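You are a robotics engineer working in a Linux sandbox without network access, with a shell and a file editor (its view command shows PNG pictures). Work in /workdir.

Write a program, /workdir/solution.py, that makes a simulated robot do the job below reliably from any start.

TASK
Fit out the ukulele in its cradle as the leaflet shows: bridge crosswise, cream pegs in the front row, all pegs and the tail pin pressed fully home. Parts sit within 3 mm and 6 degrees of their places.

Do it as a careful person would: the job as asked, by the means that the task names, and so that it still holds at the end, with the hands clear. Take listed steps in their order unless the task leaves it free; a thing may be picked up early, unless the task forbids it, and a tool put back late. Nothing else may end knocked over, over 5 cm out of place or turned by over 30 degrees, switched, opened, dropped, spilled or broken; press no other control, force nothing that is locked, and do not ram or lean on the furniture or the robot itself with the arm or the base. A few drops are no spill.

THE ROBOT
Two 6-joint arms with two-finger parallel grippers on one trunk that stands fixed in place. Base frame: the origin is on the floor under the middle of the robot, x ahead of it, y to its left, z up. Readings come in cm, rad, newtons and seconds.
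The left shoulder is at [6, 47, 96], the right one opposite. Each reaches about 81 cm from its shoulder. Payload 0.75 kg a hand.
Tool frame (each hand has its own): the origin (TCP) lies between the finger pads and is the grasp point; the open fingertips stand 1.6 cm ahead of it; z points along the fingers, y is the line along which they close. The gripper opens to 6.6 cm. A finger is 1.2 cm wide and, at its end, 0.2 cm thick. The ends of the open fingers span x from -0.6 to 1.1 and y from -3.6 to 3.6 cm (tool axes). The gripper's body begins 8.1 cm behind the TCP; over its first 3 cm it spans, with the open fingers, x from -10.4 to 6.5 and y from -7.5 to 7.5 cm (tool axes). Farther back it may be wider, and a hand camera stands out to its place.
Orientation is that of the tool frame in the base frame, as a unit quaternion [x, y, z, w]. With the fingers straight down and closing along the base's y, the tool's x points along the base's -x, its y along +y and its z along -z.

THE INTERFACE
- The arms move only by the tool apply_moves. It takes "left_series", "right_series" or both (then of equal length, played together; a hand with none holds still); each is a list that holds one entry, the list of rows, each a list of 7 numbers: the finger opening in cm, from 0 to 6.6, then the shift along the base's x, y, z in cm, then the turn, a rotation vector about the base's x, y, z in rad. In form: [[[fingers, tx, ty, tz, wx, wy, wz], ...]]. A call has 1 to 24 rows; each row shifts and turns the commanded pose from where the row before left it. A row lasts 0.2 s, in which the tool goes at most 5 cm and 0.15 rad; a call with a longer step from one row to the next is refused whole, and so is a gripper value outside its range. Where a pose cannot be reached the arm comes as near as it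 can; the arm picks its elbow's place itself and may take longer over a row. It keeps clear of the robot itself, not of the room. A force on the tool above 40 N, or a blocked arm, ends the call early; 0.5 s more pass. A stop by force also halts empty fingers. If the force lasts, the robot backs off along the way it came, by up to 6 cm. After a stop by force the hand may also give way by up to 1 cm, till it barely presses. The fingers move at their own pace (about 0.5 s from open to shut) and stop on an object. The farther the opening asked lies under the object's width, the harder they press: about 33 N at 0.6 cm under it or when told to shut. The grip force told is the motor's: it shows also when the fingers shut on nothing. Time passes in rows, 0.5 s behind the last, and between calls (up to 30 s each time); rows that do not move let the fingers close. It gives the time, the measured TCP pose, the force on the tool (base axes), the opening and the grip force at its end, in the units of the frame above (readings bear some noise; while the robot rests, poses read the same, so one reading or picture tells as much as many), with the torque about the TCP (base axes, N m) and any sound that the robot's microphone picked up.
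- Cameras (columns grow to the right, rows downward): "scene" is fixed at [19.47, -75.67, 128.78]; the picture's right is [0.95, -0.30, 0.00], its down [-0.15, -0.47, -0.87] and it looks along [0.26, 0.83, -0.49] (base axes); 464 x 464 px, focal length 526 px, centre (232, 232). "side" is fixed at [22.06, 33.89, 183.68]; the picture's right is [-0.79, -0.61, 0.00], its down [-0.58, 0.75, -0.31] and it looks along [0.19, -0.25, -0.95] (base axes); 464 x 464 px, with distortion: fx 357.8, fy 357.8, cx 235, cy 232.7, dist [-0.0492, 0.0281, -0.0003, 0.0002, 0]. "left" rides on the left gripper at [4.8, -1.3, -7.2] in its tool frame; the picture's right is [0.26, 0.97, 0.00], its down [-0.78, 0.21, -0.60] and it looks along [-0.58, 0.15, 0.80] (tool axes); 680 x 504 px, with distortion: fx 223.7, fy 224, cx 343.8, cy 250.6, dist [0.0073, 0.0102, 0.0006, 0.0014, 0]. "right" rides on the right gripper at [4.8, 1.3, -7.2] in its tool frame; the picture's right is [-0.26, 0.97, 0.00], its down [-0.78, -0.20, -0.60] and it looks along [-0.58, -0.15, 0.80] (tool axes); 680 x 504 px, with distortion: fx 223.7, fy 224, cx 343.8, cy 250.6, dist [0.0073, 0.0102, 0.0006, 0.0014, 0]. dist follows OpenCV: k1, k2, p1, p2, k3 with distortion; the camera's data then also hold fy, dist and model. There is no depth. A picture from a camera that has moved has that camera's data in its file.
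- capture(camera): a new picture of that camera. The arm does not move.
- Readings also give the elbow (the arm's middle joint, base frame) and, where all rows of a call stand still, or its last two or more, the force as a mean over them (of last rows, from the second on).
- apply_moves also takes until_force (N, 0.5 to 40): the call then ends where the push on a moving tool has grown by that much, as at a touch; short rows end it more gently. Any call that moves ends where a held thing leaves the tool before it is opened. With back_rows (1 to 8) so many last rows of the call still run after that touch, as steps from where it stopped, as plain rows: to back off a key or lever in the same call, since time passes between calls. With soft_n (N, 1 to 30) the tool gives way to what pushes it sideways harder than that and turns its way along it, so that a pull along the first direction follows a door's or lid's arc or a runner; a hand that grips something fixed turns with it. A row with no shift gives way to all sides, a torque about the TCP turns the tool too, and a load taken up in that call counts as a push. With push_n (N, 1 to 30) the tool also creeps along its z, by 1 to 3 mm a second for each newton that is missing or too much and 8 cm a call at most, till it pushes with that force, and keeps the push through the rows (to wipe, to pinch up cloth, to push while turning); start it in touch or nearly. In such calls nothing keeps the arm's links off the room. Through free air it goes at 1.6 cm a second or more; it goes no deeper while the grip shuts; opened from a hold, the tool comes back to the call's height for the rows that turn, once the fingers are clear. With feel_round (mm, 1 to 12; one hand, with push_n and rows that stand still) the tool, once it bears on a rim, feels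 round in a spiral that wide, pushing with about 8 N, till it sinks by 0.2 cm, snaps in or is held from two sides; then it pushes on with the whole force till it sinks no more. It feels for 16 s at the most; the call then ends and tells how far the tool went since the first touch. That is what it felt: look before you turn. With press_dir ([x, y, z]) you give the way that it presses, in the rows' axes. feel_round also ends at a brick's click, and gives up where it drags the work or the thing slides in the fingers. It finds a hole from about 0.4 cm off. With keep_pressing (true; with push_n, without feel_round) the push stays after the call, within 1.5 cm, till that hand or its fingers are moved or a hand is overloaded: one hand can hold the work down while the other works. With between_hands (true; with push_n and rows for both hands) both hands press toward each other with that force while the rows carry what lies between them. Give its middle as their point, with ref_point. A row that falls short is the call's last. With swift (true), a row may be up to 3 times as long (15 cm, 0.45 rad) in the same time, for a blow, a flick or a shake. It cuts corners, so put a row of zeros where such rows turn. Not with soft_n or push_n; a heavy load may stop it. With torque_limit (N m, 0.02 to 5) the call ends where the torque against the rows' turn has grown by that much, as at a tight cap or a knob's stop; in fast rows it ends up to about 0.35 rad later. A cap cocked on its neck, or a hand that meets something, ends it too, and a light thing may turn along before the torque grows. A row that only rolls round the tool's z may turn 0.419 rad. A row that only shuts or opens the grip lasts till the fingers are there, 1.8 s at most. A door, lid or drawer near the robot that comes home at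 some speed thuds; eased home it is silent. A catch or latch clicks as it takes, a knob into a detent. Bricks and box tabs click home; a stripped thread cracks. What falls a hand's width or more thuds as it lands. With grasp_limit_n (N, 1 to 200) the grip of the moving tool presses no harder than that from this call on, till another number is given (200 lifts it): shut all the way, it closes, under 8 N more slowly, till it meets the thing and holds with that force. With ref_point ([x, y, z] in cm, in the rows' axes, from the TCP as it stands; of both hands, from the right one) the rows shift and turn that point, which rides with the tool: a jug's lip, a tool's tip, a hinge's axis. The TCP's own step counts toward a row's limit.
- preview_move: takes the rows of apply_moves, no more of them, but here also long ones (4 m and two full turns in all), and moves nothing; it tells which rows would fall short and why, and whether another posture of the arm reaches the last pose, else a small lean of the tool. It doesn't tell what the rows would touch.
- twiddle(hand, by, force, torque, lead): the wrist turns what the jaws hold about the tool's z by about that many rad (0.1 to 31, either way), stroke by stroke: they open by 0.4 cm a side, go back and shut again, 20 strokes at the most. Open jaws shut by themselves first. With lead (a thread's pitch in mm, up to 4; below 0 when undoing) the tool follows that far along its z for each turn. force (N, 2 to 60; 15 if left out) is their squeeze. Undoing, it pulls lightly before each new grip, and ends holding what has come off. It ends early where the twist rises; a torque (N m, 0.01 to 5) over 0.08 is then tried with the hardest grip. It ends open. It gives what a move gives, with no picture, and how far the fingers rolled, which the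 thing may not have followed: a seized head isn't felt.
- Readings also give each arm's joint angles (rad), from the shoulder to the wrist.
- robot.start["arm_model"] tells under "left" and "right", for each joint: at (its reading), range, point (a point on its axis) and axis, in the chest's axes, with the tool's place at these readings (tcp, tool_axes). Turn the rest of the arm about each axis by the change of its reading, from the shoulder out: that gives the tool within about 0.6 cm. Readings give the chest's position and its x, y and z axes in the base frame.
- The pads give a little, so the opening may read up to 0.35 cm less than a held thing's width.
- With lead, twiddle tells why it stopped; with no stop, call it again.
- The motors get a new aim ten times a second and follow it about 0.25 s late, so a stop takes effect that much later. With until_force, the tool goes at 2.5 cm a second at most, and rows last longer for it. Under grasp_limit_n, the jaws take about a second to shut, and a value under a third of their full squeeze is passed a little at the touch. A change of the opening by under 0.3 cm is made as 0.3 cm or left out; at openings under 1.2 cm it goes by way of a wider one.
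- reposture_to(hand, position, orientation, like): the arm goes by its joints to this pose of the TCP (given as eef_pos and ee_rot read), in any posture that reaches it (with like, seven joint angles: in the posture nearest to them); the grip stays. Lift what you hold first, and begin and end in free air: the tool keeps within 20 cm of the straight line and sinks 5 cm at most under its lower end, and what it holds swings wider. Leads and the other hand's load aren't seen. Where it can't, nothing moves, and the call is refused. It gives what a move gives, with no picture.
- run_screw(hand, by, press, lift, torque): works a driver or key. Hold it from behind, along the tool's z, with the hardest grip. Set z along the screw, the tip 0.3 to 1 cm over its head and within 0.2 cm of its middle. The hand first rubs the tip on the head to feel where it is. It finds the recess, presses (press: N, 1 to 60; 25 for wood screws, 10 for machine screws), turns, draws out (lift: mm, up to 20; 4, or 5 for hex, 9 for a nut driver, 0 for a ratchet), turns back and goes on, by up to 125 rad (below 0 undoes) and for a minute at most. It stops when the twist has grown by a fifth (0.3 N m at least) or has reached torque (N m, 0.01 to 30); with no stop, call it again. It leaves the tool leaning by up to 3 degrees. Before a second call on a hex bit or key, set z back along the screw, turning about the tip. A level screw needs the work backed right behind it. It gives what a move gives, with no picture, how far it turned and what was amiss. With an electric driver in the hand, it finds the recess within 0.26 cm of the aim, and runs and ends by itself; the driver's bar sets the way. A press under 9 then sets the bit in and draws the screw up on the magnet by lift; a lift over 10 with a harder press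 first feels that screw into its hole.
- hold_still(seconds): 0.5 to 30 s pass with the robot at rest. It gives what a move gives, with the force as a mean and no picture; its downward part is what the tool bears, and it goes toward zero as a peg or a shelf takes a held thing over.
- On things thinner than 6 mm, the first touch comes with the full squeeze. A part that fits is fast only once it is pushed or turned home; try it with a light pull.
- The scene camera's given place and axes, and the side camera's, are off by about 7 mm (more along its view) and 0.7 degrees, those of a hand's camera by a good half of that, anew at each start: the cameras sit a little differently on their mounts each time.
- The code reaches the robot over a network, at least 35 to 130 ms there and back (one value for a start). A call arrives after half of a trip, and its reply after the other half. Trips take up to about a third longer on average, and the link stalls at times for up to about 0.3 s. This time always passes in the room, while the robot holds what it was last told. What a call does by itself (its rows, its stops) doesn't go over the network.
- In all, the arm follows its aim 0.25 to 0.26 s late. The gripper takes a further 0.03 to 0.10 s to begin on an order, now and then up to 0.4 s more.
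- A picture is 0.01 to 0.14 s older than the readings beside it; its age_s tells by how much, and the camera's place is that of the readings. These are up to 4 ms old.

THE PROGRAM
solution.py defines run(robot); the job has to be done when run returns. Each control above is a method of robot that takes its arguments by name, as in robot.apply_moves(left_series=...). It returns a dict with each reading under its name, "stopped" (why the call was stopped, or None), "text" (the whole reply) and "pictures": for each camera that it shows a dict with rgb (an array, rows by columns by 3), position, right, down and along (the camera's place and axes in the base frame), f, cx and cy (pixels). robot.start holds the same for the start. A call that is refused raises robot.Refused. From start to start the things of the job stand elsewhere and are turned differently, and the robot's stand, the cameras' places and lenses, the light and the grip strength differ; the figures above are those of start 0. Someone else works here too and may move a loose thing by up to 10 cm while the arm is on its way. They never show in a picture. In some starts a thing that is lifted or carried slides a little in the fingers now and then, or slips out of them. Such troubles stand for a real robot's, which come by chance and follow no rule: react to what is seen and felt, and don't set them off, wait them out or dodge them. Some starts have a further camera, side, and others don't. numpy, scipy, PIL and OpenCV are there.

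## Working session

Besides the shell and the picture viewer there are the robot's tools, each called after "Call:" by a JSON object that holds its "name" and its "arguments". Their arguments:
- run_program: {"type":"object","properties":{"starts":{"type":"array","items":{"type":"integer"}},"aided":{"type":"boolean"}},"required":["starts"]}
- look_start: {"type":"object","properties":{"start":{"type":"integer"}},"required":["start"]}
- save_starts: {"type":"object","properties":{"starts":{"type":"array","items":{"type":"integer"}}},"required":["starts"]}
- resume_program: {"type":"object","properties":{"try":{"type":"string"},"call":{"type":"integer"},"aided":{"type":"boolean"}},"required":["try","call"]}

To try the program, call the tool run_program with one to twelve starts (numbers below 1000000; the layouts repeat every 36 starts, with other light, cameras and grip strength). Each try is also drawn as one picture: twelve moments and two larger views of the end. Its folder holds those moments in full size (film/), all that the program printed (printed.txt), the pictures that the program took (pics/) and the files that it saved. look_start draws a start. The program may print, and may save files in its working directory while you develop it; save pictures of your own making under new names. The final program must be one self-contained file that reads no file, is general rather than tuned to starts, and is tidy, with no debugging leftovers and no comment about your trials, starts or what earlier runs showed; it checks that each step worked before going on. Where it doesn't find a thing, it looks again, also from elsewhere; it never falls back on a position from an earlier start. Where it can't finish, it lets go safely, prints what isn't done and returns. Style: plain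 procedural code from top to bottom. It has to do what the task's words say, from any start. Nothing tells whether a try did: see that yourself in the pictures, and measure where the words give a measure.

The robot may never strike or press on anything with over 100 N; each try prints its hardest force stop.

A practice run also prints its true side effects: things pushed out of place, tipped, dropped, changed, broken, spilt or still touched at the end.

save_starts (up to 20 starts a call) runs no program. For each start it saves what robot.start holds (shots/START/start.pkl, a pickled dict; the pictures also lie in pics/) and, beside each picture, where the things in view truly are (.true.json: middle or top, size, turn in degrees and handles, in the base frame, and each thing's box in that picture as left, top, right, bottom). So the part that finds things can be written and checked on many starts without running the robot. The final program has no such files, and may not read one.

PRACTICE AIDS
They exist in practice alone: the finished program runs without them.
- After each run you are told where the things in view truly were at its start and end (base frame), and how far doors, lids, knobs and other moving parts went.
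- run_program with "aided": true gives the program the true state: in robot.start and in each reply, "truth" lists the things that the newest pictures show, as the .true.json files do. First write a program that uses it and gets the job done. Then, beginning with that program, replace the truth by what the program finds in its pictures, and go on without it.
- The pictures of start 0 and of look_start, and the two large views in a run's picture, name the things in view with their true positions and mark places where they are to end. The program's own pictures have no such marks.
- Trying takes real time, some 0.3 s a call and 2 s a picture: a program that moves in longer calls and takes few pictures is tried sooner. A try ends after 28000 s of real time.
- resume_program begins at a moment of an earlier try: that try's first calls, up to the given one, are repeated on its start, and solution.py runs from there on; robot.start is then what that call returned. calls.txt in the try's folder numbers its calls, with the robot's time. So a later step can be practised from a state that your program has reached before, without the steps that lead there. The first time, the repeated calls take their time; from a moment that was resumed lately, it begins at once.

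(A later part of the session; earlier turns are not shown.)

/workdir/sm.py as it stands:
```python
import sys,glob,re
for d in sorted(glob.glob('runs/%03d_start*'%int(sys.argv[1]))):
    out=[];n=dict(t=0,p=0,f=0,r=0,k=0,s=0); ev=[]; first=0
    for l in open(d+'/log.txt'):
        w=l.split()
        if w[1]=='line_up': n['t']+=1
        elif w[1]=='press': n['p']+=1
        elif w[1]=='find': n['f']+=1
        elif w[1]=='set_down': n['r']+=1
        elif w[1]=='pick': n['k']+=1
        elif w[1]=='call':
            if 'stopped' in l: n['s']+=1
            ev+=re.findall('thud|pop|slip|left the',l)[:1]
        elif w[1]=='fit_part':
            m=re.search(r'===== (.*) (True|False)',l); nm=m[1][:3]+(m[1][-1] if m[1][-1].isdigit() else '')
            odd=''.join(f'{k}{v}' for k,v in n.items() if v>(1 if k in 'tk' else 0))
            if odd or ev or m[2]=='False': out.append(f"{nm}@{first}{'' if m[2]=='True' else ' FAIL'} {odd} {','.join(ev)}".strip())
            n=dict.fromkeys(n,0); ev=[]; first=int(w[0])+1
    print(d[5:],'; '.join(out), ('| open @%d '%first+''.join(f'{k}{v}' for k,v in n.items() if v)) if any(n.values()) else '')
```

Call:
{"name": "run_program", "arguments": {"starts": [286,287,288,289,290,291,292,293,294,295,296,297]}}

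```text
start 286: the program ran to its end; ended at 1157 s after 745 calls; force stops 1, the hardest at 40 N; side effects: none; picture: runs/044_start286/film.png
truly, at the start (base frame, cm): round soundboard middle [59.1, 30.7, 74.9], turned -14.0 degrees; cream bone saddle middle [39.0, 28.5, 75.4], turned -90.0 degrees; black string nut middle [43.6, 5.1, 74.9], turned -18.0 degrees; dark fretboard middle [42.2, -9.2, 74.9], turned -100.0 degrees; shell medallion middle [38.6, 8.7, 74.7], turned -98.0 degrees; shell medallion middle [33.5, 5.6, 74.7], turned -25.0 degrees; cream tuning peg middle [37.0, -30.5, 76.3], turned -90.0 degrees; cream tuning peg middle [37.0, -35.5, 76.3], turned -90.0 degrees; cream tuning peg middle [37.0, -40.5, 76.3], turned -90.0 degrees; cream tuning peg middle [37.0, -45.5, 76.3], turned -90.0 degrees; black tuning peg middle [42.5, -30.5, 76.3], turned -90.0 degrees; black tuning peg middle [42.5, -35.5, 76.3], turned -90.0 degrees; black tuning peg middle [42.5, -40.5, 76.3], turned -90.0 degrees; black tuning peg middle [42.5, -45.5, 76.3], turned -90.0 degrees; brass tail pin middle [39.7, -50.5, 76.0], turned -90.0 degrees; ukulele body middle [56.0, -10.7, 76.9], turned -90.0 degrees
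truly, at the end (base frame, cm): round soundboard middle [56.0, 7.5, 78.1], turned 92.0 degrees; cream bone saddle middle [55.9, 7.5, 79.2], turned 92.0 degrees; black string nut middle [56.0, -24.3, 78.1], turned -90.0 degrees; dark fretboard middle [56.0, -13.6, 78.2], turned -90.0 degrees; shell medallion middle [58.8, -0.9, 77.9], turned -75.0 degrees; shell medallion middle [53.2, -1.0, 77.9], turned -91.0 degrees; cream tuning peg middle [53.7, -28.0, 78.4], turned 30.0 degrees; cream tuning peg middle [53.7, -31.0, 78.4], turned 45.0 degrees; cream tuning peg middle [53.7, -34.0, 78.4], turned 60.0 degrees; cream tuning peg middle [53.8, -36.9, 78.3], turned 44.0 degrees; black tuning peg middle [58.3, -28.0, 78.4], turned -107.0 degrees; black tuning peg middle [58.3, -31.0, 78.4], turned -109.0 degrees; black tuning peg middle [58.3, -34.0, 78.5], turned -91.0 degrees; black tuning peg middle [58.3, -37.0, 78.4], turned -104.0 degrees; brass tail pin middle [56.0, 15.8, 78.0], turned 72.0 degrees
The ukulele is fitted out.
171 looks 745 calls 1157 s; wall 1460

start 287: the program ran to its end; ended at 1201 s after 733 calls; force stops 0; side effects: none; picture: runs/044_start287/film.png
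truly, at the start (base frame, cm): round soundboard middle [48.9, 28.4, 74.9], turned -88.0 degrees; cream bone saddle middle [39.0, 28.5, 75.4], turned -90.0 degrees; black string nut middle [39.2, 15.5, 74.9], turned -74.0 degrees; dark fretboard middle [37.0, -1.8, 75.2], turned -98.0 degrees; shell medallion middle [44.0, 0.8, 74.7], turned -62.0 degrees; shell medallion middle [64.0, 29.8, 74.7], turned 12.0 degrees; cream tuning peg middle [37.0, -30.5, 76.3], turned -90.0 degrees; cream tuning peg middle [37.0, -35.5, 76.3], turned -90.0 degrees; cream tuning peg middle [37.0, -40.5, 76.3], turned -90.0 degrees; cream tuning peg middle [37.0, -45.5, 76.3], turned -90.0 degrees; black tuning peg middle [42.5, -30.5, 76.3], turned -90.0 degrees; black tuning peg middle [42.5, -35.5, 76.3], turned -90.0 degrees; black tuning peg middle [42.5, -40.5, 76.3], turned -90.0 degrees; black tuning peg middle [42.5, -45.5, 76.3], turned -90.0 degrees; brass tail pin middle [39.7, -50.5, 76.0], turned -90.0 degrees; ukulele body middle [56.0, -10.7, 76.9], turned -90.0 degrees
truly, at the end (base frame, cm): round soundboard middle [56.2, 7.5, 78.1], turned 91.0 degrees; cream bone saddle middle [56.2, 7.5, 79.2], turned 91.0 degrees; black string nut middle [55.9, -24.4, 78.1], turned 90.0 degrees; dark fretboard middle [56.0, -13.6, 78.2], turned -91.0 degrees; shell medallion middle [53.4, -1.0, 77.9], turned -90.0 degrees; shell medallion middle [58.8, -1.1, 77.9], turned 33.0 degrees; cream tuning peg middle [53.6, -28.0, 78.4], turned 2.0 degrees; cream tuning peg middle [53.6, -31.0, 78.4], turned 14.0 degrees; cream tuning peg middle [53.5, -34.0, 78.4], turned 30.0 degrees; cream tuning peg middle [53.5, -37.0, 78.4], turned 31.0 degrees; black tuning peg middle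 [58.2, -28.0, 78.4], turned 16.0 degrees; black tuning peg middle [58.2, -31.0, 78.4], turned 16.0 degrees; black tuning peg middle [58.1, -34.0, 78.4], turned 30.0 degrees; black tuning peg middle [58.0, -37.1, 78.4], turned 45.0 degrees; brass tail pin middle [56.2, 15.8, 78.0], turned -32.0 degrees
The ukulele is fitted out.
178 looks 733 calls 1201 s; wall 1469

start 288: the program ran to its end; ended at 1270 s after 808 calls; force stops 0; side effects: none; picture: runs/044_start288/film.png
truly, at the start (base frame, cm): round soundboard middle [57.1, 50.2, 74.9], turned 24.0 degrees; cream bone saddle middle [44.0, 43.5, 75.4], turned -90.0 degrees; black string nut middle [44.7, 30.6, 74.9], turned -119.0 degrees; dark fretboard middle [46.8, 6.0, 75.2], turned -92.0 degrees; shell medallion middle [38.5, 27.2, 74.7], turned 134.0 degrees; shell medallion middle [40.4, 20.6, 74.7], turned 155.0 degrees; cream tuning peg middle [42.0, -15.5, 76.3], turned -90.0 degrees; cream tuning peg middle [42.0, -20.5, 76.3], turned -90.0 degrees; cream tuning peg middle [42.0, -25.5, 76.3], turned -90.0 degrees; cream tuning peg middle [42.0, -30.5, 76.3], turned -90.0 degrees; black tuning peg middle [47.5, -15.5, 76.3], turned -90.0 degrees; black tuning peg middle [47.5, -20.5, 76.3], turned -90.0 degrees; black tuning peg middle [47.5, -25.5, 76.3], turned -90.0 degrees; black tuning peg middle [47.5, -30.5, 76.3], turned -90.0 degrees; brass tail pin middle [44.7, -35.5, 76.0], turned -90.0 degrees; ukulele body middle [61.0, 4.3, 76.9], turned -90.0 degrees
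truly, at the end (base frame, cm): round soundboard middle [61.2, 22.4, 78.1], turned 90.0 degrees; cream bone saddle middle [61.2, 22.4, 79.2], turned -90.0 degrees; black string nut middle [47.2, 4.6, 74.4], turned 137.0 degrees; dark fretboard middle [61.0, 1.4, 78.2], turned -90.0 degrees; shell medallion middle [63.8, 14.0, 77.9], turned 45.0 degrees; shell medallion middle [58.4, 14.0, 77.9], turned -134.0 degrees; cream tuning peg middle [58.6, -13.0, 78.3], turned -149.0 degrees; cream tuning peg middle [58.6, -16.0, 78.4], turned -133.0 degrees; cream tuning peg middle [58.5, -19.0, 78.4], turned -121.0 degrees; cream tuning peg middle [58.5, -22.0, 78.4], turned -133.0 degrees; black tuning peg middle [63.2, -13.0, 78.4], turned -46.0 degrees; black tuning peg middle [63.2, -16.0, 78.4], turned -45.0 degrees; black tuning peg middle [63.1, -19.0, 78.4], turned -123.0 degrees; black tuning peg middle [63.1, -22.1, 78.4], turned -151.0 degrees; brass tail pin middle [61.2, 30.8, 78.0], turned -135.0 degrees
Not done: nut
185 looks 808 calls 1270 s; wall 1640

start 289: the program ran to its end; ended at 1180 s after 760 calls; force stops 0; side effects: none; picture: runs/044_start289/film.png
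truly, at the start (base frame, cm): round soundboard middle [65.4, 49.2, 74.9], turned 21.0 degrees; cream bone saddle middle [44.0, 43.5, 75.4], turned -90.0 degrees; black string nut middle [38.1, 28.9, 74.9], turned -16.0 degrees; dark fretboard middle [44.1, 11.0, 75.1], turned -86.0 degrees; shell medallion middle [54.6, 41.8, 74.7], turned 31.0 degrees; shell medallion middle [48.2, 48.1, 74.7], turned -58.0 degrees; cream tuning peg middle [42.0, -15.5, 76.3], turned -90.0 degrees; cream tuning peg middle [42.0, -20.5, 76.3], turned -90.0 degrees; cream tuning peg middle [42.0, -25.5, 76.3], turned -90.0 degrees; cream tuning peg middle [42.0, -30.5, 76.3], turned -90.0 degrees; black tuning peg middle [47.5, -15.5, 76.3], turned -90.0 degrees; black tuning peg middle [47.5, -20.5, 76.3], turned -90.0 degrees; black tuning peg middle [47.5, -25.5, 76.3], turned -90.0 degrees; black tuning peg middle [47.5, -30.5, 76.3], turned -90.0 degrees; brass tail pin middle [44.7, -35.5, 76.0], turned -90.0 degrees; ukulele body middle [61.0, 4.3, 76.9], turned -90.0 degrees
truly, at the end (base frame, cm): round soundboard middle [61.2, 22.4, 78.1], turned -89.0 degrees; cream bone saddle middle [61.2, 22.4, 79.2], turned -89.0 degrees; black string nut middle [60.9, -9.4, 78.1], turned -90.0 degrees; dark fretboard middle [61.0, 1.4, 78.2], turned -90.0 degrees; shell medallion middle [58.4, 14.0, 77.9], turned -45.0 degrees; shell medallion middle [63.8, 13.8, 77.9], turned -29.0 degrees; cream tuning peg middle [58.6, -13.0, 78.4], turned -151.0 degrees; cream tuning peg middle [58.6, -16.0, 78.4], turned -150.0 degrees; cream tuning peg middle [58.5, -19.0, 78.4], turned -133.0 degrees; cream tuning peg middle [58.5, -22.1, 78.4], turned 0.0 degrees; black tuning peg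 middle [63.2, -13.1, 78.4], turned -151.0 degrees; black tuning peg middle [63.2, -16.1, 78.4], turned -46.0 degrees; black tuning peg middle [63.1, -19.1, 78.4], turned -29.0 degrees; black tuning peg middle [63.1, -22.1, 78.4], turned -151.0 degrees; brass tail pin middle [61.2, 30.7, 78.0], turned 76.0 degrees
The ukulele is fitted out.
181 looks 760 calls 1180 s; wall 1507

start 290: the program ran to its end; ended at 1400 s after 913 calls; force stops 2, the hardest at 40 N; side effects: none; picture: runs/044_start290/film.png
truly, at the start (base frame, cm): round soundboard middle [56.2, 44.7, 74.9], turned -178.0 degrees; cream bone saddle middle [44.0, 43.5, 75.4], turned -90.0 degrees; black string nut middle [45.6, 32.1, 74.9], turned 87.0 degrees; dark fretboard middle [41.1, 3.0, 75.1], turned -93.0 degrees; shell medallion middle [41.7, 27.1, 74.7], turned -163.0 degrees; shell medallion middle [45.4, 52.0, 74.7], turned -44.0 degrees; cream tuning peg middle [42.0, -15.5, 76.3], turned -90.0 degrees; cream tuning peg middle [42.0, -20.5, 76.3], turned -90.0 degrees; cream tuning peg middle [42.0, -25.5, 76.3], turned -90.0 degrees; cream tuning peg middle [42.0, -30.5, 76.3], turned -90.0 degrees; black tuning peg middle [47.5, -15.5, 76.3], turned -90.0 degrees; black tuning peg middle [47.5, -20.5, 76.3], turned -90.0 degrees; black tuning peg middle [47.5, -25.5, 76.3], turned -90.0 degrees; black tuning peg middle [47.5, -30.5, 76.3], turned -90.0 degrees; brass tail pin middle [44.7, -35.5, 76.0], turned -90.0 degrees; ukulele body middle [61.0, 4.3, 76.9], turned -90.0 degrees
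truly, at the end (base frame, cm): round soundboard middle [61.0, 22.5, 78.1], turned -90.0 degrees; cream bone saddle middle [61.0, 22.5, 79.2], turned -90.0 degrees; black string nut middle [49.6, -10.8, 74.4], turned -156.0 degrees; dark fretboard middle [61.0, 1.5, 78.2], turned -89.0 degrees; shell medallion middle [63.7, 14.0, 77.9], turned 89.0 degrees; shell medallion middle [58.3, 14.0, 77.9], turned -153.0 degrees; cream tuning peg middle [58.8, -13.0, 78.4], turned -147.0 degrees; cream tuning peg middle [58.8, -16.0, 78.4], turned -135.0 degrees; cream tuning peg middle [58.8, -19.0, 78.4], turned -14.0 degrees; cream tuning peg middle [58.8, -22.0, 78.4], turned -121.0 degrees; black tuning peg middle [63.4, -13.0, 78.4], turned -45.0 degrees; black tuning peg middle [63.4, -16.0, 78.4], turned -56.0 degrees; black tuning peg middle [63.4, -19.0, 78.4], turned -30.0 degrees; black tuning peg middle [63.4, -22.0, 78.4], turned -150.0 degrees; brass tail pin middle [61.0, 30.8, 78.0], turned 164.0 degrees
Not done: nut
187 looks 913 calls 1400 s; wall 1706

start 291: the program ran to its end; ended at 1233 s after 781 calls; force stops 0; side effects: none; picture: runs/044_start291/film.png
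truly, at the start (base frame, cm): round soundboard middle [55.8, 35.8, 74.9], turned 69.0 degrees; cream bone saddle middle [39.0, 28.5, 75.4], turned -90.0 degrees; black string nut middle [43.5, 18.9, 74.9], turned -2.0 degrees; dark fretboard middle [42.5, -8.1, 75.1], turned -83.0 degrees; shell medallion middle [35.0, 4.2, 74.7], turned -10.0 degrees; shell medallion middle [40.9, 11.4, 74.7], turned -102.0 degrees; cream tuning peg middle [37.0, -30.5, 76.3], turned -90.0 degrees; cream tuning peg middle [37.0, -35.5, 76.3], turned -90.0 degrees; cream tuning peg middle [37.0, -40.5, 76.3], turned -90.0 degrees; cream tuning peg middle [37.0, -45.5, 76.3], turned -90.0 degrees; black tuning peg middle [42.5, -30.5, 76.3], turned -90.0 degrees; black tuning peg middle [42.5, -35.5, 76.3], turned -90.0 degrees; black tuning peg middle [42.5, -40.5, 76.3], turned -90.0 degrees; black tuning peg middle [42.5, -45.5, 76.3], turned -90.0 degrees; brass tail pin middle [39.7, -50.5, 76.0], turned -90.0 degrees; ukulele body middle [56.0, -10.7, 76.9], turned -90.0 degrees
truly, at the end (base frame, cm): round soundboard middle [56.1, 7.6, 78.1], turned 91.0 degrees; cream bone saddle middle [56.0, 7.7, 79.2], turned 91.0 degrees; black string nut middle [55.9, -24.3, 78.1], turned -91.0 degrees; dark fretboard middle [56.0, -13.5, 78.2], turned -90.0 degrees; shell medallion middle [53.4, -0.9, 77.9], turned -76.0 degrees; shell medallion middle [58.7, -1.0, 77.9], turned -90.0 degrees; cream tuning peg middle [53.6, -27.9, 78.4], turned -16.0 degrees; cream tuning peg middle [53.6, -30.9, 78.4], turned -108.0 degrees; cream tuning peg middle [53.6, -33.9, 78.4], turned -122.0 degrees; cream tuning peg middle [53.5, -36.9, 78.4], turned 46.0 degrees; black tuning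 peg middle [58.2, -27.9, 78.4], turned 150.0 degrees; black tuning peg middle [58.2, -30.9, 78.4], turned -122.0 degrees; black tuning peg middle [58.2, -33.9, 78.4], turned -136.0 degrees; black tuning peg middle [58.2, -36.9, 78.4], turned -121.0 degrees; brass tail pin middle [56.1, 15.9, 78.0], turned -106.0 degrees
The ukulele is fitted out.
182 looks 781 calls 1233 s; wall 1523

start 292: the program ran to its end; ended at 1146 s after 724 calls; force stops 0; side effects: none; picture: runs/044_start292/film.png
truly, at the start (base frame, cm): round soundboard middle [49.4, 32.3, 74.9], turned -75.0 degrees; cream bone saddle middle [39.0, 28.5, 75.4], turned -90.0 degrees; black string nut middle [43.3, 17.4, 74.9], turned 60.0 degrees; dark fretboard middle [39.0, -4.3, 75.1], turned -96.0 degrees; shell medallion middle [65.7, 28.5, 74.7], turned -8.0 degrees; shell medallion middle [42.2, 10.2, 74.7], turned -74.0 degrees; cream tuning peg middle [37.0, -30.5, 76.3], turned -90.0 degrees; cream tuning peg middle [37.0, -35.5, 76.3], turned -90.0 degrees; cream tuning peg middle [37.0, -40.5, 76.3], turned -90.0 degrees; cream tuning peg middle [37.0, -45.5, 76.3], turned -90.0 degrees; black tuning peg middle [42.5, -30.5, 76.3], turned -90.0 degrees; black tuning peg middle [42.5, -35.5, 76.3], turned -90.0 degrees; black tuning peg middle [42.5, -40.5, 76.3], turned -90.0 degrees; black tuning peg middle [42.5, -45.5, 76.3], turned -90.0 degrees; brass tail pin middle [39.7, -50.5, 76.0], turned -90.0 degrees; ukulele body middle [56.0, -10.7, 76.9], turned -90.0 degrees
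truly, at the end (base frame, cm): round soundboard middle [56.2, 7.4, 78.1], turned 91.0 degrees; cream bone saddle middle [56.2, 7.4, 79.2], turned 91.0 degrees; black string nut middle [55.9, -24.4, 78.1], turned -91.0 degrees; dark fretboard middle [56.0, -13.6, 78.2], turned -90.0 degrees; shell medallion middle [58.8, -1.1, 77.9], turned 14.0 degrees; shell medallion middle [53.4, -1.0, 77.9], turned -78.0 degrees; cream tuning peg middle [53.6, -28.0, 78.4], turned 16.0 degrees; cream tuning peg middle [53.6, -31.0, 78.4], turned -106.0 degrees; cream tuning peg middle [53.5, -34.0, 78.4], turned -123.0 degrees; cream tuning peg middle [53.5, -37.1, 78.4], turned 43.0 degrees; black tuning peg middle [58.2, -28.1, 78.4], turned 16.0 degrees; black tuning peg middle [58.1, -31.1, 78.4], turned 30.0 degrees; black tuning peg middle [58.1, -34.1, 78.4], turned -90.0 degrees; black tuning peg middle [58.1, -37.1, 78.4], turned 29.0 degrees; brass tail pin middle [56.2, 15.7, 78.0], turned -2.0 degrees
The ukulele is fitted out.
171 looks 724 calls 1146 s; wall 1441

start 293: the program ran to its end; ended at 1171 s after 725 calls; force stops 0; side effects: none; picture: runs/044_start293/film.png
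truly, at the start (base frame, cm): round soundboard middle [54.9, 35.9, 74.9], turned -77.0 degrees; cream bone saddle middle [39.0, 28.5, 75.4], turned -90.0 degrees; black string nut middle [45.0, 32.2, 74.9], turned 78.0 degrees; dark fretboard middle [40.5, -12.9, 75.0], turned -100.0 degrees; shell medallion middle [34.4, 17.2, 74.7], turned 146.0 degrees; shell medallion middle [42.8, 4.0, 74.7], turned 73.0 degrees; cream tuning peg middle [37.0, -30.5, 76.3], turned -90.0 degrees; cream tuning peg middle [37.0, -35.5, 76.3], turned -90.0 degrees; cream tuning peg middle [37.0, -40.5, 76.3], turned -90.0 degrees; cream tuning peg middle [37.0, -45.5, 76.3], turned -90.0 degrees; black tuning peg middle [42.5, -30.5, 76.3], turned -90.0 degrees; black tuning peg middle [42.5, -35.5, 76.3], turned -90.0 degrees; black tuning peg middle [42.5, -40.5, 76.3], turned -90.0 degrees; black tuning peg middle [42.5, -45.5, 76.3], turned -90.0 degrees; brass tail pin middle [39.7, -50.5, 76.0], turned -90.0 degrees; ukulele body middle [56.0, -10.7, 76.9], turned -90.0 degrees
truly, at the end (base frame, cm): round soundboard middle [56.2, 7.4, 78.1], turned -88.0 degrees; cream bone saddle middle [56.2, 7.4, 79.2], turned 92.0 degrees; black string nut middle [55.9, -24.3, 78.1], turned -90.0 degrees; dark fretboard middle [56.0, -13.6, 78.2], turned -90.0 degrees; shell medallion middle [53.5, -1.0, 77.9], turned -125.0 degrees; shell medallion middle [58.9, -1.0, 77.9], turned 104.0 degrees; cream tuning peg middle [53.6, -28.0, 78.4], turned -121.0 degrees; cream tuning peg middle [53.5, -31.0, 78.4], turned 46.0 degrees; cream tuning peg middle [53.5, -34.0, 78.4], turned -122.0 degrees; cream tuning peg middle [53.4, -37.0, 78.4], turned -123.0 degrees; black tuning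 peg middle [58.2, -28.0, 78.4], turned -107.0 degrees; black tuning peg middle [58.1, -31.0, 78.4], turned -92.0 degrees; black tuning peg middle [58.1, -34.0, 78.4], turned -106.0 degrees; black tuning peg middle [58.1, -37.0, 78.4], turned -108.0 degrees; brass tail pin middle [56.2, 15.8, 78.0], turned 150.0 degrees
The ukulele is fitted out.
179 looks 725 calls 1171 s; wall 1453

start 294: the program ran to its end; ended at 1890 s after 981 calls; force stops 12, the hardest at 68 N; side effects: none; picture: runs/044_start294/film.png
truly, at the start (base frame, cm): round soundboard middle [64.4, 32.7, 74.9], turned -106.0 degrees; cream bone saddle middle [39.0, 28.5, 75.4], turned -90.0 degrees; black string nut middle [44.2, -3.3, 74.9], turned -16.0 degrees; dark fretboard middle [37.8, -8.6, 75.2], turned -87.0 degrees; shell medallion middle [49.1, 26.3, 74.7], turned -125.0 degrees; shell medallion middle [39.6, -22.0, 74.7], turned -81.0 degrees; cream tuning peg middle [37.0, -30.5, 76.3], turned -90.0 degrees; cream tuning peg middle [37.0, -35.5, 76.3], turned -90.0 degrees; cream tuning peg middle [37.0, -40.5, 76.3], turned -90.0 degrees; cream tuning peg middle [37.0, -45.5, 76.3], turned -90.0 degrees; black tuning peg middle [42.5, -30.5, 76.3], turned -90.0 degrees; black tuning peg middle [42.5, -35.5, 76.3], turned -90.0 degrees; black tuning peg middle [42.5, -40.5, 76.3], turned -90.0 degrees; black tuning peg middle [42.5, -45.5, 76.3], turned -90.0 degrees; brass tail pin middle [39.7, -50.5, 76.0], turned -90.0 degrees; ukulele body middle [56.0, -10.7, 76.9], turned -90.0 degrees
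truly, at the end (base frame, cm): round soundboard middle [56.2, 7.4, 78.1], turned -91.0 degrees; cream bone saddle middle [56.3, 7.4, 79.2], turned 89.0 degrees; black string nut middle [51.4, -13.6, 74.4], turned 42.0 degrees; dark fretboard middle [56.0, -13.7, 78.2], turned -90.0 degrees; shell medallion middle [58.8, -1.2, 77.9], turned -119.0 degrees; shell medallion middle [53.4, -1.0, 77.9], turned 26.0 degrees; cream tuning peg middle [53.6, -28.1, 78.4], turned -45.0 degrees; cream tuning peg middle [53.5, -31.1, 78.4], turned 13.0 degrees; cream tuning peg middle [53.5, -34.1, 78.4], turned 46.0 degrees; cream tuning peg middle [53.5, -37.1, 78.4], turned 29.0 degrees; black tuning peg middle [58.2, -28.1, 78.4], turned -75.0 degrees; black tuning peg middle [58.1, -31.1, 78.4], turned -150.0 degrees; black tuning peg middle [58.1, -34.1, 78.4], turned -121.0 degrees; black tuning peg middle [58.1, -37.1, 78.3], turned 30.0 degrees; brass tail pin middle [56.2, 15.7, 78.0], turned -17.0 degrees
Not done: nut
222 looks 981 calls 1890 s; wall 2176

start 295: the program ran to its end; ended at 1163 s after 681 calls; force stops 0; side effects: none; picture: runs/044_start295/film.png
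truly, at the start (base frame, cm): round soundboard middle [64.8, 31.1, 74.9], turned 120.0 degrees; cream bone saddle middle [39.0, 28.5, 75.4], turned -90.0 degrees; black string nut middle [34.5, 37.6, 74.9], turned 65.0 degrees; dark fretboard middle [41.4, -3.7, 75.0], turned -83.0 degrees; shell medallion middle [42.2, 40.0, 74.7], turned -56.0 degrees; shell medallion middle [40.0, 15.9, 74.7], turned -67.0 degrees; cream tuning peg middle [37.0, -30.5, 76.3], turned -90.0 degrees; cream tuning peg middle [37.0, -35.5, 76.3], turned -90.0 degrees; cream tuning peg middle [37.0, -40.5, 76.3], turned -90.0 degrees; cream tuning peg middle [37.0, -45.5, 76.3], turned -90.0 degrees; black tuning peg middle [42.5, -30.5, 76.3], turned -90.0 degrees; black tuning peg middle [42.5, -35.5, 76.3], turned -90.0 degrees; black tuning peg middle [42.5, -40.5, 76.3], turned -90.0 degrees; black tuning peg middle [42.5, -45.5, 76.3], turned -90.0 degrees; brass tail pin middle [39.7, -50.5, 76.0], turned -90.0 degrees; ukulele body middle [56.0, -10.7, 76.9], turned -90.0 degrees
truly, at the end (base frame, cm): round soundboard middle [56.0, 7.4, 78.1], turned 90.0 degrees; cream bone saddle middle [56.0, 7.5, 79.2], turned 90.0 degrees; black string nut middle [56.0, -24.4, 78.1], turned 90.0 degrees; dark fretboard middle [56.0, -13.7, 78.2], turned -90.0 degrees; shell medallion middle [53.4, -1.1, 77.9], turned 0.0 degrees; shell medallion middle [58.8, -1.0, 77.9], turned -166.0 degrees; cream tuning peg middle [53.6, -28.0, 78.4], turned 16.0 degrees; cream tuning peg middle [53.6, -31.0, 78.4], turned -106.0 degrees; cream tuning peg middle [53.6, -34.0, 78.4], turned -119.0 degrees; cream tuning peg middle [53.6, -37.1, 78.4], turned 45.0 degrees; black tuning peg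 middle [58.2, -28.0, 78.5], turned -90.0 degrees; black tuning peg middle [58.2, -31.1, 78.4], turned 0.0 degrees; black tuning peg middle [58.2, -34.1, 78.3], turned -121.0 degrees; black tuning peg middle [58.1, -37.1, 78.3], turned -106.0 degrees; brass tail pin middle [56.1, 15.8, 78.0], turned 119.0 degrees
The ukulele is fitted out.
176 looks 681 calls 1163 s; wall 1413

start 296: the program ran to its end; ended at 1129 s after 680 calls; force stops 0; side effects: none; picture: runs/044_start296/film.png
truly, at the start (base frame, cm): round soundboard middle [63.7, 47.2, 74.9], turned 161.0 degrees; cream bone saddle middle [44.0, 43.5, 75.4], turned -90.0 degrees; black string nut middle [40.6, 26.8, 74.9], turned 179.0 degrees; dark fretboard middle [44.1, -0.6, 75.2], turned -83.0 degrees; shell medallion middle [37.3, 40.3, 74.7], turned 129.0 degrees; shell medallion middle [46.3, 23.5, 74.7], turned -115.0 degrees; cream tuning peg middle [42.0, -15.5, 76.3], turned -90.0 degrees; cream tuning peg middle [42.0, -20.5, 76.3], turned -90.0 degrees; cream tuning peg middle [42.0, -25.5, 76.3], turned -90.0 degrees; cream tuning peg middle [42.0, -30.5, 76.3], turned -90.0 degrees; black tuning peg middle [47.5, -15.5, 76.3], turned -90.0 degrees; black tuning peg middle [47.5, -20.5, 76.3], turned -90.0 degrees; black tuning peg middle [47.5, -25.5, 76.3], turned -90.0 degrees; black tuning peg middle [47.5, -30.5, 76.3], turned -90.0 degrees; brass tail pin middle [44.7, -35.5, 76.0], turned -90.0 degrees; ukulele body middle [61.0, 4.3, 76.9], turned -90.0 degrees
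truly, at the end (base frame, cm): round soundboard middle [61.1, 22.4, 78.1], turned 91.0 degrees; cream bone saddle middle [61.1, 22.4, 79.2], turned -89.0 degrees; black string nut middle [60.9, -9.4, 78.1], turned 90.0 degrees; dark fretboard middle [61.0, 1.3, 78.2], turned -90.0 degrees; shell medallion middle [58.4, 13.9, 77.9], turned -165.0 degrees; shell medallion middle [63.9, 13.9, 77.9], turned -44.0 degrees; cream tuning peg middle [58.5, -13.1, 78.5], turned -151.0 degrees; cream tuning peg middle [58.5, -16.1, 78.4], turned -133.0 degrees; cream tuning peg middle [58.5, -19.1, 78.4], turned -137.0 degrees; cream tuning peg middle [58.5, -22.1, 78.4], turned -2.0 degrees; black tuning peg middle [63.2, -13.1, 78.4], turned -45.0 degrees; black tuning peg middle [63.1, -16.1, 78.4], turned -45.0 degrees; black tuning peg middle [63.1, -19.1, 78.4], turned -121.0 degrees; black tuning peg middle [63.1, -22.1, 78.4], turned -151.0 degrees; brass tail pin middle [61.2, 30.7, 78.0], turned -60.0 degrees
The ukulele is fitted out.
176 looks 680 calls 1129 s; wall 1394

start 297: the program ran to its end; ended at 1181 s after 764 calls; force stops 0; side effects: none; picture: runs/044_start297/film.png
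truly, at the start (base frame, cm): round soundboard middle [54.6, 35.7, 74.9], turned 128.0 degrees; cream bone saddle middle [39.0, 28.5, 75.4], turned -90.0 degrees; black string nut middle [32.0, 2.8, 74.9], turned 46.0 degrees; dark fretboard middle [41.2, -14.3, 75.1], turned -75.0 degrees; shell medallion middle [33.8, 21.1, 74.7], turned 8.0 degrees; shell medallion middle [32.1, -19.8, 74.7], turned 117.0 degrees; cream tuning peg middle [37.0, -30.5, 76.3], turned -90.0 degrees; cream tuning peg middle [37.0, -35.5, 76.3], turned -90.0 degrees; cream tuning peg middle [37.0, -40.5, 76.3], turned -90.0 degrees; cream tuning peg middle [37.0, -45.5, 76.3], turned -90.0 degrees; black tuning peg middle [42.5, -30.5, 76.3], turned -90.0 degrees; black tuning peg middle [42.5, -35.5, 76.3], turned -90.0 degrees; black tuning peg middle [42.5, -40.5, 76.3], turned -90.0 degrees; black tuning peg middle [42.5, -45.5, 76.3], turned -90.0 degrees; brass tail pin middle [39.7, -50.5, 76.0], turned -90.0 degrees; ukulele body middle [56.0, -10.7, 76.9], turned -90.0 degrees
truly, at the end (base frame, cm): round soundboard middle [56.2, 7.4, 78.1], turned 88.0 degrees; cream bone saddle middle [56.3, 7.4, 79.2], turned 88.0 degrees; black string nut middle [56.0, -24.4, 78.1], turned -90.0 degrees; dark fretboard middle [56.0, -13.6, 78.2], turned -90.0 degrees; shell medallion middle [53.4, -1.0, 77.9], turned -107.0 degrees; shell medallion middle [58.8, -1.0, 77.9], turned -135.0 degrees; cream tuning peg middle [53.6, -28.0, 78.4], turned -107.0 degrees; cream tuning peg middle [53.6, -31.0, 78.4], turned -107.0 degrees; cream tuning peg middle [53.6, -34.0, 78.4], turned -109.0 degrees; cream tuning peg middle [53.6, -37.0, 78.4], turned -108.0 degrees; black tuning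 peg middle [58.2, -28.0, 78.4], turned 16.0 degrees; black tuning peg middle [58.2, -31.0, 78.5], turned 30.0 degrees; black tuning peg middle [58.2, -34.0, 78.4], turned -90.0 degrees; black tuning peg middle [58.1, -37.0, 78.4], turned 28.0 degrees; brass tail pin middle [56.2, 15.8, 78.0], turned -76.0 degrees
The ukulele is fitted out.
180 looks 764 calls 1181 s; wall 1495
```

```bash
cd /workdir && python3 sm.py 44 && ls runs | tail -15
```

```text
044_start286 nut@22 t2; sad@33 t2s1; tai@44 p2r1k2; bla2@96 p1; cre2@136 p1; cre4@158 p1 
044_start287 sou@0 t2; fre@16 f1k2s1 left the; nut@31 r1k2; tai@56 p1r1k2; cre1@130 p1; cre2@143 p1; cre3@156 p1 
044_start288 fre@14 r1k2; nut@29 FAIL f2r1k2; tai@51 p1r1k2; bla2@98 p1; bla3@111 t7; cre1@141 p1; cre4@172 p1 
044_start289 nut@22 t2r1k2; tai@49 p1r1k2; med1@71 t2r1k2; bla3@115 p1; cre1@137 p1; cre2@150 p1 
044_start290 nut@22 FAIL t10f3r3k2s2; tai@77 r1k2; med1@93 t2; cre1@147 p1 
044_start291 nut@24 t4r1k2; tai@55 p1r1k2; bla4@119 p1; cre1@132 p1; cre2@145 p1; cre3@158 p1; cre4@171 t2 
044_start292 nut@22 r1k2; tai@47 p1r1k2; med2@77 t2; cre1@123 p1; cre2@136 p1; cre3@149 p1 
044_start293 sou@0 k2; nut@24 t2f1r1k4; tai@56 p1r1k2; med1@78 t2; cre2@140 p1; cre3@153 p1; cre4@166 p1 
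044_start294 nut@22 FAIL f11k12s11 left the; sad@69 t4s1; tai@84 p2r1k2; med1@111 t2f1r1k3; med2@135 s1; bla4@169 p1; cre2@191 p1 
044_start295 nut@24 f2r1k3; tai@57 r1k2; bla3@106 p1; bla4@119 p1; cre2@141 p1; cre4@163 p1 
044_start296 nut@24 r1k2; tai@49 p1r1k2; med2@79 f1; bla3@110 p1; cre3@150 p1; cre4@163 p1 
044_start297 sad@33 t3; tai@46 p2r1k2; med2@81 t2f1; bla3@114 p1; cre2@145 p1; cre4@167 p1 
042_start284
043_start284
043_start285
044_start286
044_start287
044_start288
044_start289
044_start290
044_start291
044_start292
044_start293
044_start294
044_start295
044_start296
044_start297
```

```bash
cd /workdir && cat src/80_job.py
```

```text
# ---------------------------------------------------------------- the job


def missing(world):
    return [thing for thing in world["things"].values() if not known(thing)]


def accounted_for(part):
    return known(part) and known(part["host"])


def find(world, part):
    """Looks for a part, and for what it goes into, round where the part last was, then over the whole table.
    At first, what shows from afar where a close look found nothing is passed over."""
    for dx, dy, height in ((0, 0, 9), (-4, 7, 12), (-4, -7, 12), (-9, 0, 16), (6, 0, 12)) if "last" in part else ():
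        x, y = np.clip(part["last"][:2] + [dx, dy], *WORK_AREA)
        arm, tool = reach_for(world["arms"], np.array([x, y, TABLE_HEIGHT + 3 + height]))
        call_up(world, arm)
        arm["opening"] = WIDE_OPEN
        travel(world, arm, tool)
        take_stock(world, look(world, arm))
        if accounted_for(part):
            return True
    for jitter in (0, 3, -3):
        part["not at"] = [part["last"]] if "last" in part and not jitter else []
        survey(world, lambda *_: accounted_for(part), jitter)
    return accounted_for(part)


def too_far(world, part):
    """Whether a part that can be drawn along lies beyond easy reach."""
    reach = min(np.linalg.norm((place_of(part)[:3, 3] - arm["links"]["shoulder"])[:2]) for arm in world["arms"])
    return "rim" in part and reach > 67 and plan_transfer(world, part)["cost"] > AWKWARD / 2


def choose_plan(world, part):
    """Straight to the seat, or by way of the table if no one grip will do."""
    plan = plan_transfer(world, part)
    if plan["cost"] > AWKWARD:
        relay = plan_relay(world, part)
        if relay["cost"] + AWKWARD / 2 < plan["cost"]:
            return relay
    return plan


def carry_out(world, part, plan):
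    """One go at a plan, which ends with the hand empty. True if the part was let go in its seat."""
    arm, world["heard"] = plan["arm"], ""
    part["tried"].append(plan["start"] @ plan["grip"])
    picked = pick(world, part, plan)
    if picked and "relay" in plan:
        set_down(world, part, plan["relay"])
    elif picked and install(world, part):
        return True
    if held(part):
        put_aside(world, part)
    if part["on"] is arm:
        if not held(part):
            move(world, arm, shifted(arm["local"], 3 * UP), pace=1.0, free=False)
        forget(world, part)
        fingers_to(world, arm, WIDE_OPEN)
    return False


def mend_host(world, part):
    """Whether what the part goes into is in place. A host that was upset is fitted anew, and the part is then looked for anew."""
    host = part["host"]
    if host.get("done") and upset(host):
        del host["done"]
        forget(world, host)
        host.update(done=fit_part(world, host), doubted=False)
        if known(part):
            forget(world, part)
    return host.get("done", True)


def fit_part(world, part):
    """Takes a part to its seat, and starts anew when it goes astray. A push fit that is in its hole is never drawn out again."""
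    doubts = 0
    for attempt in range(12):
        if not mend_host(world, part):
            return False
        lost = not known(part)
        if not (accounted_for(part) or find(world, part)):
            return False
        if lost and "hand" in part and in_seat(part):
            part["hand"] = overlook(world, part, 0)["arm"]
        elif attempt < 5 and too_far(world, part):
            draw_near(world, part)
            continue
        else:
            plan = choose_plan(world, part)
            if plan["cost"] > HOPELESS:
                doubts += 1
                if doubts > 2:
                    return False
                forget(world, part)
                continue
            if not carry_out(world, part, plan):
                continue
        if make_sure(world, part) and not upset(part["host"]):
            return True
        if part["pushes"] and known(part) and in_seat(part):
            return False
    return False


def run(robot):
    world = set_up(robot)
    for arm in world["arms"]:
        regain(world, arm)
    survey(world, lambda arm, k: k >= 3 and (arm["name"] == "left" or not missing(world)))
    world["begun"] = True
    for part in world["parts"]:
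        part["done"] = fit_part(world, part)
        if not known(world["things"]["ukulele"]):
            break
    for arm in world["arms"]:
        park(world, arm)
    undone = [part["name"] for part in world["parts"] if not part.get("done")]
    print("Not done: " + ", ".join(undone) if undone else "The ukulele is fitted out.")
```

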